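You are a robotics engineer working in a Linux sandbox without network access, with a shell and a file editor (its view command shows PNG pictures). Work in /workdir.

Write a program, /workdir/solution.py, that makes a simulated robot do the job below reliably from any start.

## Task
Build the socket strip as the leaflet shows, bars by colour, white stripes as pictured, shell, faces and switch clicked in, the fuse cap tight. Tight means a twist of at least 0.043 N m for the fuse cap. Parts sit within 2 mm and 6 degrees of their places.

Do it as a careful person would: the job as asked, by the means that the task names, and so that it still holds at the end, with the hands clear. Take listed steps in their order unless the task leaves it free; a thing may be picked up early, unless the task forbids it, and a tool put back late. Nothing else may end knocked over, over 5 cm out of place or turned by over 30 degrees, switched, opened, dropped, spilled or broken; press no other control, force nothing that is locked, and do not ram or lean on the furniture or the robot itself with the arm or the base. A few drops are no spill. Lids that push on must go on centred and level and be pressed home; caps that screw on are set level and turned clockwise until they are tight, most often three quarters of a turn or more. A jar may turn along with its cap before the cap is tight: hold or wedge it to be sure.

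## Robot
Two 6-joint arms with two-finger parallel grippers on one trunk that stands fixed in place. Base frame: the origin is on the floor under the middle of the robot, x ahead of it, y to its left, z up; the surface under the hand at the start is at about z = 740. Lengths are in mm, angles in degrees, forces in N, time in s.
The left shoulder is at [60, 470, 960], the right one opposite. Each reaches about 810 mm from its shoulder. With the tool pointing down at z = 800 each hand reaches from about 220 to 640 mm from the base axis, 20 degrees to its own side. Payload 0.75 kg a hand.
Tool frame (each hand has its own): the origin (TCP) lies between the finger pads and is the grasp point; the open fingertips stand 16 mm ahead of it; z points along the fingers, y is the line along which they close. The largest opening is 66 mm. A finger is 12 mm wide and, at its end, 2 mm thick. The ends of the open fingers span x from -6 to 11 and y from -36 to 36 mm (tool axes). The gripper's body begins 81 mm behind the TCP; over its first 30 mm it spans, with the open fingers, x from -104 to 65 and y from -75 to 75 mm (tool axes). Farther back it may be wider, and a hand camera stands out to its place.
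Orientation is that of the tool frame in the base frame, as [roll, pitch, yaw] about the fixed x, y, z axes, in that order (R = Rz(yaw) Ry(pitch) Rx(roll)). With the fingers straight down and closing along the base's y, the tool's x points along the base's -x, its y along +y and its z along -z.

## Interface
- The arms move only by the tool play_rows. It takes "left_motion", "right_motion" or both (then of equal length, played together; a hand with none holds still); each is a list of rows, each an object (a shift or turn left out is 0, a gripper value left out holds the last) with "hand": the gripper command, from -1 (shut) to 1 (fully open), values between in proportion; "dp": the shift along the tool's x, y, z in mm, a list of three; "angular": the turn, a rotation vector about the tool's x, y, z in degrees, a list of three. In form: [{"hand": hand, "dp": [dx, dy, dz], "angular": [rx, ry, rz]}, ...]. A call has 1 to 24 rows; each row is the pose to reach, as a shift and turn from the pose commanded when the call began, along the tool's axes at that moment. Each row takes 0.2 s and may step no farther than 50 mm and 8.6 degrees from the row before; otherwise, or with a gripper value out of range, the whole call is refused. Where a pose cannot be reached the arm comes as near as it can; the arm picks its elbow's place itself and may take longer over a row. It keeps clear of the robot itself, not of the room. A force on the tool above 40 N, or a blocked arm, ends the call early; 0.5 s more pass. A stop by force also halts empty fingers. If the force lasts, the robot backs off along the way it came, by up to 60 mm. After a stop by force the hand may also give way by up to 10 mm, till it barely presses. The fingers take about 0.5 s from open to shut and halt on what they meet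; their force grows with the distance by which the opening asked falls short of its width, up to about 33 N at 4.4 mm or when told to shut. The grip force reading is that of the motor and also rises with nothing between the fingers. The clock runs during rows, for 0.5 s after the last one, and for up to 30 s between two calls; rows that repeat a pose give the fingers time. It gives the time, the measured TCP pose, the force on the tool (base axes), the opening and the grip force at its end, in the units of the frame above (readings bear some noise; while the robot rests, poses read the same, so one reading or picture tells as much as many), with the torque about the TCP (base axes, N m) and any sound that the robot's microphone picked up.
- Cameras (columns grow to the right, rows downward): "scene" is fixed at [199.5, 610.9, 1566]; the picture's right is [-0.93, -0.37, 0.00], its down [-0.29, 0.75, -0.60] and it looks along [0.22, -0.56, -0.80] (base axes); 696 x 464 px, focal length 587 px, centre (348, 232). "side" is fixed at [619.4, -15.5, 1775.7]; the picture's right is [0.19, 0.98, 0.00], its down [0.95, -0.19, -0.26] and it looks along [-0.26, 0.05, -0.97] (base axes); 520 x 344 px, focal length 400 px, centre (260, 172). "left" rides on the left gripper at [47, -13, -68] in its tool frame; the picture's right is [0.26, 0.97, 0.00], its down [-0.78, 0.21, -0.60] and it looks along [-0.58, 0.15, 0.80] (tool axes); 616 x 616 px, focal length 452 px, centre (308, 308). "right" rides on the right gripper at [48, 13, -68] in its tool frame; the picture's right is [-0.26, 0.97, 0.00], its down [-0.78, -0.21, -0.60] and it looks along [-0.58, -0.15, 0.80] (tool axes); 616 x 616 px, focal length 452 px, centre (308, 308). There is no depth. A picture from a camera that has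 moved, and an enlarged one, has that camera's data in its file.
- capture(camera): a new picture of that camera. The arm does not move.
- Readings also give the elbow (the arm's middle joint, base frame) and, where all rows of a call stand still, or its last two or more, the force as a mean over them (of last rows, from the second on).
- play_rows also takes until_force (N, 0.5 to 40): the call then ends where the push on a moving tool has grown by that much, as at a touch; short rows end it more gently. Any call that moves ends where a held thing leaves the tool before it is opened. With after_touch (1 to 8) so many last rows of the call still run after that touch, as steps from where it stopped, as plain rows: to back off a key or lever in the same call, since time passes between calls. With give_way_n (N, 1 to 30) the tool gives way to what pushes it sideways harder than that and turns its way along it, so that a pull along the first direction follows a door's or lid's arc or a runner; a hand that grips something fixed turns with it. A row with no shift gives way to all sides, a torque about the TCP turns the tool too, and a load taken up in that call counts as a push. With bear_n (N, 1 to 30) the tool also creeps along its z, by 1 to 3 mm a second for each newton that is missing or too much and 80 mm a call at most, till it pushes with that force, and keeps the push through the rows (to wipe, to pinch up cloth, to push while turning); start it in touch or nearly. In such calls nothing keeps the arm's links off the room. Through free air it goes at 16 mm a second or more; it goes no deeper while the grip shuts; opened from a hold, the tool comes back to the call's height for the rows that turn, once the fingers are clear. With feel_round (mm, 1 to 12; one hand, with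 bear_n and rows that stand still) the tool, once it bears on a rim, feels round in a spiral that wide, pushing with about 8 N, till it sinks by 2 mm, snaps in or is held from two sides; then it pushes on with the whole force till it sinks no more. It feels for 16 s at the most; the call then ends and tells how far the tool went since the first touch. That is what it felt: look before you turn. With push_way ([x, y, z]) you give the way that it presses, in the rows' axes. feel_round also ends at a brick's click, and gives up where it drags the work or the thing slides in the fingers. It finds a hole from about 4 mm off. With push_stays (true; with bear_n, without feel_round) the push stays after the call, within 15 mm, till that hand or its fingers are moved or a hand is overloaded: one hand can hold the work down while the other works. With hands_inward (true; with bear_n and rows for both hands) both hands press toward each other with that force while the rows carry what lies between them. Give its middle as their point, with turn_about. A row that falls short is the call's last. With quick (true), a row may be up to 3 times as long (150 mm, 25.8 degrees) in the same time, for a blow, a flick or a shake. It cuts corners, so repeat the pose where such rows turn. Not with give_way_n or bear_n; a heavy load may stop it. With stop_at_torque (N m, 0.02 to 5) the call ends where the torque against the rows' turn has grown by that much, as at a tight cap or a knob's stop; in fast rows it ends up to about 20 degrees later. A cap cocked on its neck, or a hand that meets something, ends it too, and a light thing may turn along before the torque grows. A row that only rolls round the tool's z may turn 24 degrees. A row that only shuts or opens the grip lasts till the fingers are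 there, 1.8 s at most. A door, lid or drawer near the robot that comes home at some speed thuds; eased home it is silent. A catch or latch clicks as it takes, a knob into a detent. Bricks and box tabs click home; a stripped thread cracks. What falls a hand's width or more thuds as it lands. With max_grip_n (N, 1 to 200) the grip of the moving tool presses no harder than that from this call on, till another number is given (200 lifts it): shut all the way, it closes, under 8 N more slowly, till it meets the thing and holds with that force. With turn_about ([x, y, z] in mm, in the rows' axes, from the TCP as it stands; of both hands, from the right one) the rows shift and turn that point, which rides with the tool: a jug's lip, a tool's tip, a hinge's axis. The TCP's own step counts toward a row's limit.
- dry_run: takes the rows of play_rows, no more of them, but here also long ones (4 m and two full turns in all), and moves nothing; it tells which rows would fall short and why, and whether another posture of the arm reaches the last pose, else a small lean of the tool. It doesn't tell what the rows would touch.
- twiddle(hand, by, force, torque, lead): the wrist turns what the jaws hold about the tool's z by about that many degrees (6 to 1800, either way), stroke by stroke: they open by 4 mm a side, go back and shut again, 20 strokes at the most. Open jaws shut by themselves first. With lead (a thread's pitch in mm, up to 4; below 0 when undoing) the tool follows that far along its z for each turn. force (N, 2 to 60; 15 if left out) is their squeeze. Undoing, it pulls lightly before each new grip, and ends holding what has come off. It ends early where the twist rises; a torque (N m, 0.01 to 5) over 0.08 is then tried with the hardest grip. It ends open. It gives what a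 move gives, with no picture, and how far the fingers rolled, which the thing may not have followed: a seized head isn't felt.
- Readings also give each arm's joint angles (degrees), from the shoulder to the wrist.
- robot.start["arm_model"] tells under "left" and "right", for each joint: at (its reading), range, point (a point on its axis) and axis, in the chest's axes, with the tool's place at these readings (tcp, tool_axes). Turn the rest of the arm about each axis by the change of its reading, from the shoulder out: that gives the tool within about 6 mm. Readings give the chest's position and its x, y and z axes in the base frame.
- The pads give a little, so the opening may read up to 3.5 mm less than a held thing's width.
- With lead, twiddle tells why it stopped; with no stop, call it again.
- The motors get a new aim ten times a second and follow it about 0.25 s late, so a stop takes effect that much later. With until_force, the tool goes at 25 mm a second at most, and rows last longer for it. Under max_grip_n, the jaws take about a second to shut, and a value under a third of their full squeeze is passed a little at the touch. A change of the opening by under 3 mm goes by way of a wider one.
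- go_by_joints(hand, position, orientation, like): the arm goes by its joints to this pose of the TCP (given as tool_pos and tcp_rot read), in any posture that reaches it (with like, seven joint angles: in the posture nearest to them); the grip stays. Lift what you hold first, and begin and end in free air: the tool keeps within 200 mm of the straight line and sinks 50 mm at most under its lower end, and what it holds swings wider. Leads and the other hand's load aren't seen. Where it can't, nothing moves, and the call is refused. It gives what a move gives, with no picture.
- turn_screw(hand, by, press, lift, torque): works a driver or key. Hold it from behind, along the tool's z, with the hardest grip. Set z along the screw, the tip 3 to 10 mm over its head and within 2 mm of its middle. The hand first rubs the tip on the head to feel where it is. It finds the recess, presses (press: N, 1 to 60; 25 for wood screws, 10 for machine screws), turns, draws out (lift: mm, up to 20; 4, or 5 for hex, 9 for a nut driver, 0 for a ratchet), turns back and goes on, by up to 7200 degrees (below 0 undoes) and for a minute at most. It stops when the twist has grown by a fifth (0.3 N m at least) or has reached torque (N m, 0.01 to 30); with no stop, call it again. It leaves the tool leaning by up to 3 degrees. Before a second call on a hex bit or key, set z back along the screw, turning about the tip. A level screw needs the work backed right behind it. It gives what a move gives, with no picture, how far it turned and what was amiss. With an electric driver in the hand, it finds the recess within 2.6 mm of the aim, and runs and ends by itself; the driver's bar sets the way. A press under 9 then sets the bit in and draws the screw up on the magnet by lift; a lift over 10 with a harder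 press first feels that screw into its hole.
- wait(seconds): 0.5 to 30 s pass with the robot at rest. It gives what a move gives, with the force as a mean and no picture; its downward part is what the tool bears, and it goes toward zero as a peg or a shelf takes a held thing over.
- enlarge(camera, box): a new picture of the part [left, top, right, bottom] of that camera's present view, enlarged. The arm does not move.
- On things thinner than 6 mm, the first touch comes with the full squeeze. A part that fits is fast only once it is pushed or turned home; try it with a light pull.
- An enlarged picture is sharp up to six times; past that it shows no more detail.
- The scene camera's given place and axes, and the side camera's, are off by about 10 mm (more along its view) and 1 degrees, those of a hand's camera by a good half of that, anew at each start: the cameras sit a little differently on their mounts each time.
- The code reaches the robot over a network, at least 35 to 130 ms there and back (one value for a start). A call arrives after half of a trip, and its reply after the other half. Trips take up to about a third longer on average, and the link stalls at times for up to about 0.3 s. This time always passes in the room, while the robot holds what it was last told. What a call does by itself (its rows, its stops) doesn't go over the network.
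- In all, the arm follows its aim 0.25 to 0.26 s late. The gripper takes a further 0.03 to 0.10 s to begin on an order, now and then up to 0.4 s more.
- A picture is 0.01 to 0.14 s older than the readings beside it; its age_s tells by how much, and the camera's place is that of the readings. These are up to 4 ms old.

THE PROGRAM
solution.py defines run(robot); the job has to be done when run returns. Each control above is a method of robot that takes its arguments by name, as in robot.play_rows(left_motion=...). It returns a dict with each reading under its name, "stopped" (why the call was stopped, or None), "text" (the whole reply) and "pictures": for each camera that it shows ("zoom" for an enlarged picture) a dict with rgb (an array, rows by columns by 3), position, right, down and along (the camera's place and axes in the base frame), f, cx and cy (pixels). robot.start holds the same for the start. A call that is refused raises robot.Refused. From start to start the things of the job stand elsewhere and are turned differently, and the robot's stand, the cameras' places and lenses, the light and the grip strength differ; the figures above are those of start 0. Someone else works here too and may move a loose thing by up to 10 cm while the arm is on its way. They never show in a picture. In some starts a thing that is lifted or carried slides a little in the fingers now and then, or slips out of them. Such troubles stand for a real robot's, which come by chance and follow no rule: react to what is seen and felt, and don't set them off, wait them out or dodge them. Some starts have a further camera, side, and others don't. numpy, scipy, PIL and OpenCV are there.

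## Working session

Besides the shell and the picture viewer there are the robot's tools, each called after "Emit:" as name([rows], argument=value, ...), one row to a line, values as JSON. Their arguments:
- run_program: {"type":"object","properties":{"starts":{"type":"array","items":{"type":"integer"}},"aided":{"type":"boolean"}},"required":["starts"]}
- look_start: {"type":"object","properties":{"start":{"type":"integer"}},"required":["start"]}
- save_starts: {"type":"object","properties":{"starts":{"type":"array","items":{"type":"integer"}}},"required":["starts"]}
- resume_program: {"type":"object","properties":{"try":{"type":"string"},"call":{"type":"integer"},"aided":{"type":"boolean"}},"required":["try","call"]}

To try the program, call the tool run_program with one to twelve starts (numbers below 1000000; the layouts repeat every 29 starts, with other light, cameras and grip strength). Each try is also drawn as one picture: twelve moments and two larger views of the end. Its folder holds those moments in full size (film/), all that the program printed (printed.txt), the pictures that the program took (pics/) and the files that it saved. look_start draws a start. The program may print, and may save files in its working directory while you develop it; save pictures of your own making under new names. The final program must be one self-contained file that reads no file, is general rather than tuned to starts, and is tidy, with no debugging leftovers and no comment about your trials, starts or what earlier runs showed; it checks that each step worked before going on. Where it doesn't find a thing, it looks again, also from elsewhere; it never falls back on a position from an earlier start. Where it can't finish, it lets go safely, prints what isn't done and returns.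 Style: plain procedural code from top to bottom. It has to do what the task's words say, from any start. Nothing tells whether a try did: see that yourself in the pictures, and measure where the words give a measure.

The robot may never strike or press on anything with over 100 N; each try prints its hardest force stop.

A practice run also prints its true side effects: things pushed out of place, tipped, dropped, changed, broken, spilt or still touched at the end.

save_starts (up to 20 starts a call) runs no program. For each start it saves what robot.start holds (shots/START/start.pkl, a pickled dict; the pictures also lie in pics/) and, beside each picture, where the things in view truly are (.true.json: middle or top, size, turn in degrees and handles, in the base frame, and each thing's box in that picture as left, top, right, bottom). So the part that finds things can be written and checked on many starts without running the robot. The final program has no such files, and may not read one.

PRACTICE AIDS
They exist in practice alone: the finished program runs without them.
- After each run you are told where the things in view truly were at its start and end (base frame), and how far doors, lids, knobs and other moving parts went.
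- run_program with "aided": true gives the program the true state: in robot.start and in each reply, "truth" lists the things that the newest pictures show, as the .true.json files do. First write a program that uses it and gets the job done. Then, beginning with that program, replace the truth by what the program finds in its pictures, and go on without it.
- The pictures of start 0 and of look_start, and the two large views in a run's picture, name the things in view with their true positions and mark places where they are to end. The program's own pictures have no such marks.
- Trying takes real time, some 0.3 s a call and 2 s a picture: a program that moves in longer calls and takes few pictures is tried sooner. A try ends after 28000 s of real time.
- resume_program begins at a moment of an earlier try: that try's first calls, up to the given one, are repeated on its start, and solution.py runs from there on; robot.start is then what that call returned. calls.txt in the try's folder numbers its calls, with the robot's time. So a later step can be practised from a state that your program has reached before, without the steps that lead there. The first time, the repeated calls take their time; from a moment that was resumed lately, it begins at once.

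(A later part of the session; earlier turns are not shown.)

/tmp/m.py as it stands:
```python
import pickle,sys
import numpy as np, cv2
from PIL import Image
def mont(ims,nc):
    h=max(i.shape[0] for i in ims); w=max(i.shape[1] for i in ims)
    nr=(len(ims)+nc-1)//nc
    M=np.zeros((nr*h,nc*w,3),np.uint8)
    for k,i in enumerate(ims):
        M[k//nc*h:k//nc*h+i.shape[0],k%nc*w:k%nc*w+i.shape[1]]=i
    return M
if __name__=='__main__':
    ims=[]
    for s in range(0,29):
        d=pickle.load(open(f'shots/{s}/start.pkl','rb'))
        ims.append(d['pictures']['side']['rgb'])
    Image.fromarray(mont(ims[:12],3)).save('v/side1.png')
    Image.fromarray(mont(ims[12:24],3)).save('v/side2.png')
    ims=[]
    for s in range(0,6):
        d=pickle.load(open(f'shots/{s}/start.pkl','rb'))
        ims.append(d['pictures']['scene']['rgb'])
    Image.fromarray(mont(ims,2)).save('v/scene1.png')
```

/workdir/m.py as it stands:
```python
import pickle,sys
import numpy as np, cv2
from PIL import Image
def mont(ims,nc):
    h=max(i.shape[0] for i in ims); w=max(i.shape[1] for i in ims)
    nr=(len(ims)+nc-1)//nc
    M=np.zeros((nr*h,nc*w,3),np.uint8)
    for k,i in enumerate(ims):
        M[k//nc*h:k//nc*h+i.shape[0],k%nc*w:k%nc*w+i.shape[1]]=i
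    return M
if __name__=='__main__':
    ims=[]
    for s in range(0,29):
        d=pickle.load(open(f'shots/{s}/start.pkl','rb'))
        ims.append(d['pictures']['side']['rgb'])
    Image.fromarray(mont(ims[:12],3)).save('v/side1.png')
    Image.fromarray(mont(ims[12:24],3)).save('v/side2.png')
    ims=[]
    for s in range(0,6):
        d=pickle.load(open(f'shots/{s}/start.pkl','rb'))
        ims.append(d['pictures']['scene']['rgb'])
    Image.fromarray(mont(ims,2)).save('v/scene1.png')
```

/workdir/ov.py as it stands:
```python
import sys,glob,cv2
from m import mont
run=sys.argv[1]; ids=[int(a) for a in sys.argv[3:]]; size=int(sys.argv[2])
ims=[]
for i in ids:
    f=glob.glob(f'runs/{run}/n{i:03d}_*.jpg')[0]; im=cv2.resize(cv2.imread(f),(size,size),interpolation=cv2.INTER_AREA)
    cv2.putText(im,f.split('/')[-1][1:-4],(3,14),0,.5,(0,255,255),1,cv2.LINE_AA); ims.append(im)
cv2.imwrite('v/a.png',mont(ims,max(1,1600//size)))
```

Emit:
run_program(starts=[43,52,2,3])

```text
start 43: the program ran to its end; ended at 1619 s after 871 calls; force stops 0; side effects: none; picture: runs/031_start43/film.png
truly, at the start (base frame, mm): lower shell middle [509.0, -30.0, 762.0], turned -90.0 degrees; brown contact bar middle [359.0, 187.0, 764.0], turned -90.0 degrees; green contact bar middle [394.0, 187.0, 764.0], turned -90.0 degrees; blue contact bar middle [429.0, 187.0, 764.0], turned -90.0 degrees; power inlet middle [323.0, -46.0, 763.0], turned 139.0 degrees; fuse holder middle [483.0, 218.0, 773.0], turned -59.0 degrees; safety shutter middle [336.0, 45.0, 757.0], turned -150.0 degrees; safety shutter middle [453.0, -252.0, 757.0], turned 83.0 degrees; safety shutter middle [292.0, -99.0, 746.0], turned -112.0 degrees; upper shell middle [414.0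, -30.0, 762.0], turned -90.0 degrees; switch button middle [370.0, -383.0, 752.0], turned 43.0 degrees; fuse cap middle [357.0, -315.0, 758.0], turned 90.0 degrees; socket face middle [603.0, -154.0, 758.0], turned -156.0 degrees; socket face middle [580.0, -342.0, 758.0], turned -13.0 degrees; socket face middle [631.0, -240.0, 758.0], turned -58.0 degrees; card tray left inner wall middle [449.0, -418.0, 741.0], turned to 0.0 degrees (shut 90.0, open 0.0)
truly, at the end (base frame, mm): lower shell middle [429.0, -85.0, 762.0], turned -61.0 degrees; green contact bar middle [451.0, -125.0, 765.0], turned -61.0 degrees; blue contact bar middle [464.0, -118.0, 765.0], turned -61.0 degrees; power inlet middle [372.0, 19.0, 766.0], turned -61.0 degrees; fuse holder middle [389.0, -13.0, 776.0], turned -154.0 degrees; safety shutter middle [452.0, -125.0, 788.0], turned 119.0 degrees; safety shutter middle [476.0, -168.0, 788.0], turned -61.0 degrees; upper shell middle [429.0, -85.0, 780.0], turned -61.0 degrees; switch button middle [404.0, -40.0, 792.0], turned 154.0 degrees; fuse cap middle [389.0, -13.0, 807.0], turned -177.0 degrees; socket face middle [427.0, -81.0, 793.0], turned -61.0 degrees; socket face middle [475.0, -168.0, 793.0], turned -61.0 degrees; socket face middle [451.0, -124.0, 793.0], turned -61.0 degrees; card tray left front ear middle [350.0, -500.0, 741.0], turned to 0.0 degrees (shut 90.0, open 0.0); card tray left inner wall middle [449.0, -418.0, 741.0], turned to 0.0 degrees (shut 90.0, open 0.0); card tray left wall top middle [449.0, -455.0, 741.0], turned to 0.0 degrees (shut 90.0, open 0.0)
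truly, parts that move: card tray left inner wall turns from 90 (shut) to 0 (open) degrees: 0 at the start, 0 to 0 on the way, 0 at the end; card tray left front ear turns from 90 (shut) to 0 (open) degrees: 0 at the start, 0 to 0 on the way, 0 at the end; card tray left wall top turns from 90 (shut) to 0 (open) degrees: 0 at the start, 0 to 0 on the way, 0 at the end
Trying again: the fingers do not get round the lower
Trying again: the shutter 2 does not sit in the fingers as it should
Trying again: the shutter 2 does not sit in the fingers as it should
Trying again: the fingers do not get round the face 1
Trying again: the fuse is not home
Trying again: the switch does not sit in the fingers as it should
Trying again: the switch does not sit in the fingers as it should
The socket strip is built.

start 52: the program ran to its end; ended at 983 s after 468 calls; force stops 0; side effects: none; picture: runs/031_start52/film.png
truly, at the start (base frame, mm): lower shell middle [509.0, 70.0, 762.0], turned -90.0 degrees; brown contact bar middle [359.0, 287.0, 764.0], turned -90.0 degrees; green contact bar middle [394.0, 287.0, 764.0], turned -90.0 degrees; blue contact bar middle [429.0, 287.0, 764.0], turned -90.0 degrees; power inlet middle [627.0, 154.0, 763.0], turned -42.0 degrees; fuse holder middle [298.0, 312.0, 762.0], turned 53.0 degrees; ceramic fuse middle [357.0, -100.0, 769.0], turned -90.0 degrees; safety shutter middle [627.0, -98.0, 757.0], turned 140.0 degrees; safety shutter middle [354.0, 60.0, 757.0], turned 135.0 degrees; safety shutter middle [361.0, -203.0, 757.0], turned 143.0 degrees; upper shell middle [414.0, 70.0, 762.0], turned -90.0 degrees; switch button middle [299.0, -272.0, 752.0], turned 151.0 degrees; fuse cap middle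 [300.0, -225.0, 747.0], turned -100.0 degrees; socket face middle [496.0, -100.0, 758.0], turned -2.0 degrees; socket face middle [505.0, -187.0, 758.0], turned -4.0 degrees; socket face middle [584.0, -152.0, 758.0], turned -90.0 degrees
truly, at the end (base frame, mm): lower shell middle [509.0, 227.0, 762.0], turned -90.0 degrees; brown contact bar middle [495.0, 182.0, 765.0], turned 90.0 degrees; green contact bar middle [507.0, 182.0, 765.0], turned 90.0 degrees; blue contact bar middle [523.0, 181.0, 765.0], turned 90.0 degrees; power inlet middle [627.0, 151.0, 763.0], turned -47.0 degrees; fuse holder middle [298.0, 312.0, 762.0], turned 53.0 degrees; safety shutter middle [627.0, -98.0, 757.0], turned 140.0 degrees; safety shutter middle [354.0, 60.0, 757.0], turned 135.0 degrees; safety shutter middle [361.0, -203.0, 757.0], turned 143.0 degrees; upper shell middle [414.0, 70.0, 762.0], turned -90.0 degrees; switch button middle [299.0, -272.0, 752.0], turned 151.0 degrees; fuse cap middle [300.0, -225.0, 747.0], turned -100.0 degrees; socket face middle [496.0, -100.0, 758.0], turned -2.0 degrees; socket face middle [505.0, -187.0, 758.0], turned -4.0 degrees; socket face middle [584.0, -152.0, 758.0], turned -90.0 degrees; card tray left front ear middle [350.0, -400.0, 741.0], turned to 0.0 degrees (shut 90.0, open 0.0)
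truly, parts that move: card tray left front ear turns from 90 (shut) to 0 (open) degrees: 0 at the start, 0 to 0 on the way, 0 at the end
Trying again: the fingers do not get round the inlet
Trying again: the fingers did not close on the inlet
Trying again: the fingers did not close on the inlet
Trying again: the fingers did not close on the inlet
Trying again: the fingers did not close on the inlet
Trying again: the fingers did not close on the inlet
Trying again: the fingers did not close on the inlet
Trying again: the fingers did not close on the inlet
Trying again: the fingers did not close on the inlet
Stopped: the inlet could not be put in
Not done: inlet, holder, upper, shutter 1, shutter 2, shutter 3, face 1, face 2, face 3, fuse, switch, cap

start 2: the program ran to its end; ended at 924 s after 423 calls; force stops 0; side effects: none; picture: runs/031_start2/film.png
truly, at the start (base frame, mm): lower shell middle [509.0, 70.0, 762.0], turned -90.0 degrees; brown contact bar middle [359.0, 287.0, 764.0], turned -90.0 degrees; green contact bar middle [394.0, 287.0, 764.0], turned -90.0 degrees; blue contact bar middle [429.0, 287.0, 764.0], turned -90.0 degrees; power inlet middle [611.0, 52.0, 763.0], turned -63.0 degrees; fuse holder middle [564.0, -20.0, 773.0], turned 2.0 degrees; ceramic fuse middle [357.0, -100.0, 769.0], turned -90.0 degrees; safety shutter middle [537.0, -260.0, 751.0], turned -66.0 degrees; safety shutter middle [341.0, -303.0, 746.0], turned -95.0 degrees; safety shutter middle [541.0, -160.0, 757.0], turned 99.0 degrees; upper shell middle [414.0, 70.0, 762.0], turned -90.0 degrees; switch button middle [333.0, -235.0, 763.0], turned -99.0 degrees; fuse cap middle [292.0, -231.0, 747.0], turned 140.0 degrees; socket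 face middle [478.0, -114.0, 758.0], turned -76.0 degrees; socket face middle [516.0, -317.0, 750.0], turned 179.0 degrees; socket face middle [602.0, -193.0, 758.0], turned 154.0 degrees
truly, at the end (base frame, mm): lower shell middle [518.0, 237.0, 762.0], turned -90.0 degrees; brown contact bar middle [504.0, 192.0, 765.0], turned 90.0 degrees; green contact bar middle [518.0, 192.0, 765.0], turned 90.0 degrees; blue contact bar middle [537.0, 192.0, 768.0], turned 90.0 degrees; power inlet middle [611.0, 52.0, 763.0], turned -63.0 degrees; fuse holder middle [564.0, -20.0, 773.0], turned 2.0 degrees; ceramic fuse middle [357.0, -100.0, 769.0], turned -90.0 degrees; safety shutter middle [537.0, -260.0, 751.0], turned -66.0 degrees; safety shutter middle [341.0, -303.0, 746.0], turned -95.0 degrees; safety shutter middle [541.0, -160.0, 757.0], turned 99.0 degrees; upper shell middle [414.0, 70.0, 762.0], turned -90.0 degrees; switch button middle [333.0, -235.0, 763.0], turned -99.0 degrees; fuse cap middle [292.0, -231.0, 747.0], turned 140.0 degrees; socket face middle [478.0, -114.0, 758.0], turned -76.0 degrees; socket face middle [516.0, -317.0, 750.0], turned 179.0 degrees; socket face middle [602.0, -193.0, 758.0], turned 154.0 degrees
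Trying again: the left arm was stopped on its way down
Stopped: the blue bar is not to be seen
Not done: blue bar, inlet, holder, upper, shutter 1, shutter 2, shutter 3, face 1, face 2, face 3, fuse, switch, cap

start 3: the program ran to its end; ended at 564 s after 272 calls; force stops 0; side effects: none; picture: runs/031_start3/film.png
truly, at the start (base frame, mm): lower shell middle [459.0, 120.0, 762.0], turned -90.0 degrees; brown contact bar middle [309.0, 337.0, 764.0], turned -90.0 degrees; green contact bar middle [344.0, 337.0, 764.0], turned -90.0 degrees; blue contact bar middle [379.0, 337.0, 764.0], turned -90.0 degrees; power inlet middle [528.0, 363.0, 763.0], turned 36.0 degrees; fuse holder middle [468.0, 360.0, 773.0], turned -23.0 degrees; ceramic fuse middle [307.0, -50.0, 769.0], turned -90.0 degrees; safety shutter middle [510.0, -88.0, 757.0], turned -143.0 degrees; safety shutter middle [549.0, 127.0, 757.0], turned -95.0 degrees; safety shutter middle [397.0, -62.0, 757.0], turned 165.0 degrees; upper shell middle [364.0, 120.0, 762.0], turned -90.0 degrees; switch button middle [556.0, -187.0, 763.0], turned -170.0 degrees; fuse cap middle [379.0, -236.0, 750.0], turned -180.0 degrees; socket face middle [449.0, -60.0, 758.0], turned -90.0 degrees; socket face middle [482.0, -242.0, 749.0], turned -23.0 degrees; socket face middle [575.0, -88.0, 758.0], turned 51.0 degrees
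truly, at the end (base frame, mm): lower shell middle [459.0, 122.0, 762.0], turned -90.0 degrees; brown contact bar middle [445.0, 77.0, 765.0], turned 90.0 degrees; green contact bar middle [458.0, 78.0, 765.0], turned 90.0 degrees; blue contact bar middle [473.0, 77.0, 765.0], turned 90.0 degrees; power inlet middle [459.0, 242.0, 766.0], turned -90.0 degrees; fuse holder middle [459.0, 205.0, 776.0], turned 0.0 degrees; ceramic fuse middle [307.0, -50.0, 769.0], turned -90.0 degrees; safety shutter middle [510.0, -88.0, 757.0], turned -143.0 degrees; safety shutter middle [549.0, 127.0, 757.0], turned -95.0 degrees; safety shutter middle [397.0, -62.0, 757.0], turned 165.0 degrees; upper shell middle [459.0, 122.0, 782.0], turned -90.0 degrees; switch button middle [556.0, -187.0, 763.0], turned -170.0 degrees; fuse cap middle [379.0, -236.0, 750.0], turned -180.0 degrees; socket face middle [449.0, -60.0, 758.0], turned -90.0 degrees; socket face middle [482.0, -242.0, 749.0], turned -23.0 degrees; socket face middle [575.0, -88.0, 758.0], turned 51.0 degrees
Trying again: the lower is not to be seen
Stopped: the upper is not to be seen
Not done: upper, shutter 1, shutter 2, shutter 3, face 1, face 2, face 3, fuse, switch, cap
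```

```bash
cd /workdir; grep -n -A28 "^inlet direct" runs/031_start52/log.txt | head -48 | cut -c1-170; echo ------; grep -A40 "^blue bar direct" runs/031_start2/log.txt | cut -c1-220 | head -40; echo -----; grep -A40 "^upper direct" runs/031_start3/log.txt | cut -c1-170
```

```text
68:inlet direct left 3.2 t 437.4
69-  [31] pick inlet 0.58 [-0.7  0.4  0. ] [-0.1  0.2  0.9] sd [0.4 0.4 0.4]
70-   at grasp [ 0.6 -1.6  2.1]
71-   at grasp [-1.3  1.1 -2.3]
72-   at grasp [ 1.4 -1.1  3.5]
73-Trying again: the fingers do not get round the inlet
74-examine inlet 0.42 [626.9 147.4 763.6] tilt 0.0 -43.0
75-  [32] find_parts inlet 0.42 [0. 0. 0.] [ 0. -0. -0.] sd [1. 1. 1.]
76:inlet direct left 4.8 t 494.9
77-  [33] pick inlet 0.58 [-0.7 -0.  -0. ] [-0.   0.2  0.2] sd [0.4 0.4 0.4]
78-   at grasp [-0.3  0.6  0.5]
79-   closed 32.1 26.0 [ 0.2 -0.2  0.7]
80-Trying again: the fingers did not close on the inlet
81-examine inlet 0.41 [626.  147.1 763.5] tilt 0.0 -43.0
82-  [34] find_parts inlet 0.41 [0. 0. 0.] [0. 0. 0.] sd [1. 1. 1.]
83:inlet direct left 6.3 t 551.5
84-  [35] pick inlet 0.59 [-0.6  0.3  0. ] [-0.1  0.2  0.1] sd [0.4 0.4 0.4]
85-   at grasp [-1.4  0.  -1.6]
86-   closed 32.5 26.0 [-1.4  0.5 -2.2]
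87-Trying again: the fingers did not close on the inlet
88-examine inlet 0.43 [624.8 147.1 763.4] tilt 0.0 -45.0
89-  [36] find_parts inlet 0.43 [0. 0. 0.] [-0. -0. -0.] sd [1. 1. 1.]
90:inlet direct left 7.7 t 612.4
91-  [37] pick inlet 0.58 [-0.8 -0.1  0. ] [-0.2  0.2  0.3] sd [0.4 0.3 0.4]
92-   at grasp [ 1.2 -0.2  1.3]
93-   closed 32.0 26.0 [-0.4 -0.6 -0.8]
94-Trying again: the fingers did not close on the inlet
95-examine inlet 0.41 [624.1 146.2 763.4] tilt 0.0 -45.0
96-  [38] find_parts inlet 0.41 [0. 0. 0.] [ 0.  0. -0.] sd [1. 1. 1.]
97:inlet direct left 9.1 t 673.5
98-  [39] pick inlet 0.60 [-0.8  0.2  0.1] [-0.2  0.2  0.4] sd [0.4 0.4 0.4]
99-   at grasp [1.4 0.7 1.7]
100-   closed 31.6 26.0 [ 1.6 -0.4  2.1]
101-Trying again: the fingers did not close on the inlet
102-examine inlet 0.46 [624.7 146.  763.2] tilt 0.0 -46.0
103-  [40] find_parts inlet 0.46 [0. 0. 0.] [-0.  0.  0.] sd [1. 1. 1.]
104:inlet direct left 10.6 t 728.4
105-  [41] pick inlet 0.59 [-0.8  0.4  0.1] [-0.2  0.2  0.3] sd [0.4 0.4 0.4]
106-   at grasp [-2.1  0.5 -2.3]
107-   at grasp [ 1.4 -0.5  2.5]
108-   at grasp [ 0.3 -0.2  0.9]
109-   closed 31.5 26.0 [ 2.3 -1.1  2.5]
110-Trying again: the fingers did not close on the inlet
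111-examine inlet 0.28 [626.  146.2 763.7] tilt 0.0 -46.0
112-  [42] find_parts inlet 0.28 [0. 0. 0.] [ 0. -0. -0.] sd [1. 1. 1.]
113:inlet direct left 12.1 t 793.5
114-  [43] pick inlet 0.60 [-0.7 -0.2  0.1] [-0.1  0.2  0.5] sd [0.4 0.4 0.4]
115-   at grasp [ 0.9  1.6 -0.1]
------
blue bar direct left 1.3 t 410.9
  [26] pick blue bar 0.50 [-0.1  0.1  0.1] [0.2 0.6 0. ] sd [0.1 0.2 0.6]
   at grasp [0.7 1.2 0.9]
   closed 3.9 4.8 [0.5 1.2 0.4]
  [27] look_in_hand blue bar 0.40 [-0.1 -0.4  0.2] [-0.5 -0.1  0.1] sd [0.1 0.4 0.8]
  [28] sees_strip lower 0.70 [ 0.3 -0.9  0. ] [0.  0.  0.1] sd [0.1 0.1 0.3]
      * stopped in row 6 (left hand): the held thing left the tool; the commanded pose is now the measured one
Trying again: the left arm was stopped on its way down
  [29] find_again rack 0.87 [0.4 0.4 0. ] [-0.   0.   0.1] sd [1. 1. 1.]
blue bar [0. 0. 0.]
examine bar 0.34 [540.2 188.1 768.8] tilt 30.0 -88.0
examine bar 0.44 [540.9 190.8 767.7] tilt 33.0 -90.0
examine bar 0.44 [540.4 190.7 767.2] tilt 26.0 -91.0
examine bar 0.49 [540.9 190.9 767.5] tilt 33.0 -90.0
examine bar 0.16 [746.4 195.5 775.4] tilt 96.0 -72.0
examine bar 0.08 [747.3 194.1 773.5] tilt 106.0 -146.0
examine bar 0.06 [ 548.  -296.4  751.7] tilt 0.0 179.0
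examine bar 0.02 [ 513.9 -127.1  759.7] tilt 0.0 14.0
examine bar -0.0 [ 586.9 -204.7  787.2] tilt 143.0 151.0
examine bar -0.02 [ 607.1 -207.5  785.5] tilt 113.0 -146.0
examine bar 0.07 [791.7 -25.6 773. ] tilt 28.0 118.0
examine bar -0.01 [764.9 214.8 764.7] tilt 111.0 -140.0
examine bar 0.03 [ 640.8 -385.4  786.4] tilt 88.0 -112.0
examine bar -0.03 [ 620.6 -219.5  750.7] tilt 180.0 63.0
examine bar 0.4 [540.  190.9 767. ] tilt 152.0 -91.0
examine bar 0.34 [539.8 190.9 763.5] tilt 143.0 90.0
examine bar 0.32 [542.7 189.7 764. ] tilt 29.0 -94.0
examine bar 0.41 [541.4 190.  764.3] tilt 35.0 -91.0
examine bar 0.1 [749.7 158.6 783. ] tilt 72.0 -69.0
examine bar 0.14 [752.9 203.7 773.1] tilt 64.0 38.0
examine bar 0.08 [734.5 194.5 790.5] tilt 23.0 108.0
examine bar 0.01 [ 635.1 -171.5  756.8] tilt 0.0 73.0
examine bar 0.03 [ 641.7 -334.2  789.9] tilt 40.0 168.0
examine bar 0.03 [ 505.  -131.3  761. ] tilt 0.0 10.0
examine bar 0.03 [763.5 238.9 783.8] tilt 45.0 122.0
examine bar 0.01 [ 673.5 -350.4  753. ] tilt 122.0 4.0
examine bar 0.07 [ 504.7 -318.   809.8] tilt 67.0 -132.0
examine bar 0.05 [ 649.8 -391.6  804.9] tilt 68.0 -152.0
examine bar 0.03 [ 642.3 -391.2  791. ] tilt 97.0 -114.0
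examine bar 0.06 [ 751.  -409.5  751.5] tilt 47.0 -90.0
-----
upper direct left 0.0 t 489.7
  [38] pick upper 0.73 [-0.7 -0.8  0.4] [-0.1  0.2 -0.1] sd [0.  0.1 0.2]
   at grasp [ 0.1 -0.7  0.2]
   closed 55.6 56.0 [ 0.9 -1.9  0.2]
  [39] look_in_hand upper 0.68 [ 0.7 -0.4  0.3] [ 0.  -0.  -0.1] sd [0.  0.1 0.1]
  [40] sees_strip lower 0.51 [0.6 0.4 0.1] [-0.  -0.   0.7] sd [0.3 0.3 0.8]
   peck [0. 0. 0.] [ 0.6 -0.1 16.1] [-0.3  0.  -0.6]
      on [ 0.5 -0.5 10.6] [-0.7 -0.3 -0.3]
      on [ 0.2 -1.1  4.9] [-1.5 -0.4  0. ]
      on [ 0.2 -0.8  3.6] [-3.2  0.7  6.2]
   peck [-0.2  0.2  0. ] [-0.4 -0.3  3.4] [-3.4  1.3  6. ]
   press 8 [458.7 174.2 799.1] [-0.5  0.8 12.6]
   press 14 [458.4 174.  798.6] [ 0.4 -0.2 19.6]
   press 20 [458.2 174.1 798.3] [ 0.6 -0.1 24.5]
  [41] sees_strip lower 0.80 [-0.2  0.4  0. ] [ 0.   0.  -0.5] sd [11.  20.3 24. ]
  [42] <genexpr> upper 0.71 [-0.4 -0.1  2.4] [ 0.7 -1.1 -0.3] sd [1. 1. 1.]
   gap [71. 71. 70. 69.] 4.5
  [43] sees_strip lower 0.00 [0. 0. 0.] [ 0. -0. -0.] sd [50. 50. 50.]
  [44] sees_strip lower 0.14 [40.6  8.5  4. ] [0.  0.  0.4] sd [1. 1. 1.]
  [45] sees_strip lower 0.17 [-35.5  57.7 -20.7] [ 0.  0. -0.] sd [1. 1. 1.]
  [46] sees_strip lower 0.15 [  8.1 -36.7 -19. ] [ 0.  -0.   1.7] sd [1. 1. 1.]
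Trying again: the lower is not to be seen
  [47] find_again upper 0.35 [  0.5 -41.7  -2.9] [-0.2 -0.1 -0.1] sd [1. 1. 1.]
  [48] find_again upper 0.30 [20.8 -5.9 30.8] [ 0.   0.1 -0.3] sd [1. 1. 1.]
  [49] find_again upper 0.37 [-15.4  30.3  23.5] [-0.  -0.1 -0.1] sd [1. 1. 1.]
Stopped: the upper is not to be seen
Not done: upper, shutter 1, shutter 2, shutter 3, face 1, face 2, face 3, fuse, switch, cap
```

```bash
cd /workdir; grep -B5 -A1 "Trying again" runs/031_start43/log.txt | cut -c1-150; grep -A30 "^cap direct" runs/031_start43/log.txt | cut -c1-100 | grep -v "twist [012]"; grep -c peck runs/031_start43/log.txt
```

```text
carry lower left -8.8 [530. 145. 751.] -106.0 tilt 0.0
  [13] pick lower 0.64 [ 0.5 -0.7  0.6] [ 0.4  0.1 -0. ] sd [0.1 0.1 0.3]
   at grasp [ 2.5 -1.1  3.1]
   at grasp [1.2 0.1 3. ]
   at grasp [ 1.  -0.9  2.8]
Trying again: the fingers do not get round the lower
  [14] find_again lower 0.68 [-0.5  0.1  0.2] [-0.1  0.1 -0.1] sd [1. 1. 1.]
--
shutter 2 direct right 0.0 t 748.1
  [52] pick shutter 2 0.50 [-0.1  0.1 -0.1] [-0.3  0.2  0.1] sd [0.1 0.1 0.3]
   at grasp [-0.7 -0.  -1.6]
   closed 3.7 5.0 [ 0.5 -1.1 -1.6]
  [53] look_in_hand shutter 2 0.11 [-0.1  0.3 -0. ] [-0.1 -0.   0.1] sd [0.3 1.5 4.2]
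Trying again: the shutter 2 does not sit in the fingers as it should
  [54] look_in_hand shutter 2 0.36 [ 0.2 -0.6  0.3] [ 0.  -0.1 -0.1] sd [0.1 0.2 0.6]
--
shutter 2 direct right 0.0 t 803.5
  [56] pick shutter 2 0.47 [-0.3  0.3 -0.2] [ 0.5  0.2 -0.2] sd [0.1 0.1 0.3]
   at grasp [0.4 1.2 0.5]
   closed 3.7 5.0 [-0.6  0.9 -0.7]
  [57] look_in_hand shutter 2 0.13 [-0.2  0.3 -0. ] [-0.  0. -0.] sd [0.1 1.  2.6]
Trying again: the shutter 2 does not sit in the fingers as it should
  [58] look_in_hand shutter 2 0.25 [-0.1 -0.5  0. ] [-0.4  0.1  0.1] sd [0.4 0.7 2.3]
--
face 1 direct right 1.3 t 964.7
  [70] pick face 1 0.64 [-0.3 -0.1 -0.3] [0.3 0.1 0.1] sd [0.1 0.  0.1]
   at grasp [-1.3 -0.  -2.9]
   at grasp [-0.7 -0.6 -2.8]
   at grasp [1.5 1.  3. ]
Trying again: the fingers do not get round the face 1
examine face 0.88 [ 601.6 -164.7  757.7] tilt 0.0 -157.0
--
  [89] <genexpr> fuse 0.39 [-0.1  0.   0.6] [-1.1  1.5 -0. ] sd [1. 1. 1.]
   gap [35. 39. 34. 24.] 2.8
  [90] sees_strip lower 0.76 [-0.   0.1 -0. ] [ 0.  0. -0.] sd [0.1 0.2 0.3]
  [91] <genexpr> fuse 0.30 [ 0.2  0.1 -0.8] [ 0.9 -1.  -0. ] sd [1. 1. 1.]
   gap [28. 30. 19. 16.] 2.0
Trying again: the fuse is not home
fuse direct right 0.8 t 1204.9
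--
switch direct right 0.2 t 1250.2
  [97] pick switch 0.44 [-0.3 -0.6 -0.3] [0.4 0.4 0. ] sd [0.1 0.1 0.3]
   at grasp [ 0.  -0.6 -0. ]
   closed 20.1 22.0 [ 0.  -1.6 -0.3]
  [98] look_in_hand switch 0.14 [-0.1 -0.   0.2] [-0.  -0.1  0. ] sd [0.1 0.2 0.3]
Trying again: the switch does not sit in the fingers as it should
  [99] look_in_hand switch 0.14 [ 0.2 -0.1  0.1] [-0.  -0.3  0. ] sd [0.2 0.2 0.3]
--
switch direct right 0.2 t 1301.7
  [101] pick switch 0.38 [-0.1 -0.5 -0.3] [ 0.6  0.3 -0. ] sd [0.1 0.1 0.3]
   at grasp [-1.4 -0.3 -0.9]
   closed 20.3 22.0 [-0.6 -0.8 -1.3]
  [102] look_in_hand switch 0.12 [0.  0.1 0.3] [-0.1 -0.1  0. ] sd [0.1 0.1 0.3]
Trying again: the switch does not sit in the fingers as it should
  [103] look_in_hand switch 0.18 [ 0.3 -0.4  0.2] [-0.  -0.2 -0. ] sd [0.1 0.2 0.3]
cap direct right 0.0 t 1409.9
  [108] pick cap 0.26 [ 0.1  0.  -0.1] [-0.1  0.  -0. ] sd [0.1 0.1 0.4]
   at grasp [-0.3 -0.4  1.6]
   closed 17.0 17.9 [-0.2 -0.5  0.6]
  [109] look_in_hand cap 0.34 [ 0.4 -0.1 -0.1] [-0.6 -1.9  0. ] sd [0.1 0.1 0.2]
  [110] sees_strip lower 0.69 [-0.6  0.1 -0. ] [0.1 0.  0. ] sd [0.5 0.2 1.5]
   peck [0. 0. 0.] [-0.7 -1.1  4.4] [1.2 1.1 0.9]
      on [ 0.3 -1.1  2. ] [-0.7  0.2  6.9]
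   extra 43
   twist 3 153 [ 2.9  1.7 -1.7] [-0.9 -0.7  4.5] 17.2
   extra 89
dump cap t 1613.5
The socket strip is built.
43
```

```bash
cd /workdir; python3 ov.py 031_start43 400 53 57 58 98 102 89 91; cp v/a.png v/b.png; python3 ov.py 031_start3 500 39 40 42; cp v/a.png v/c.png; python3 - <<'E'
import cv2,numpy as np
a=cv2.imread('/workdir/v/b.png'); b=cv2.imread('/workdir/v/c.png'); w=max(a.shape[1],b.shape[1])
cv2.imwrite('/workdir/v/a.png',np.vstack([np.pad(i,((0,0),(0,w-i.shape[1]),(0,0))) for i in(a,b)]))
E
```

```text
(no output)
```

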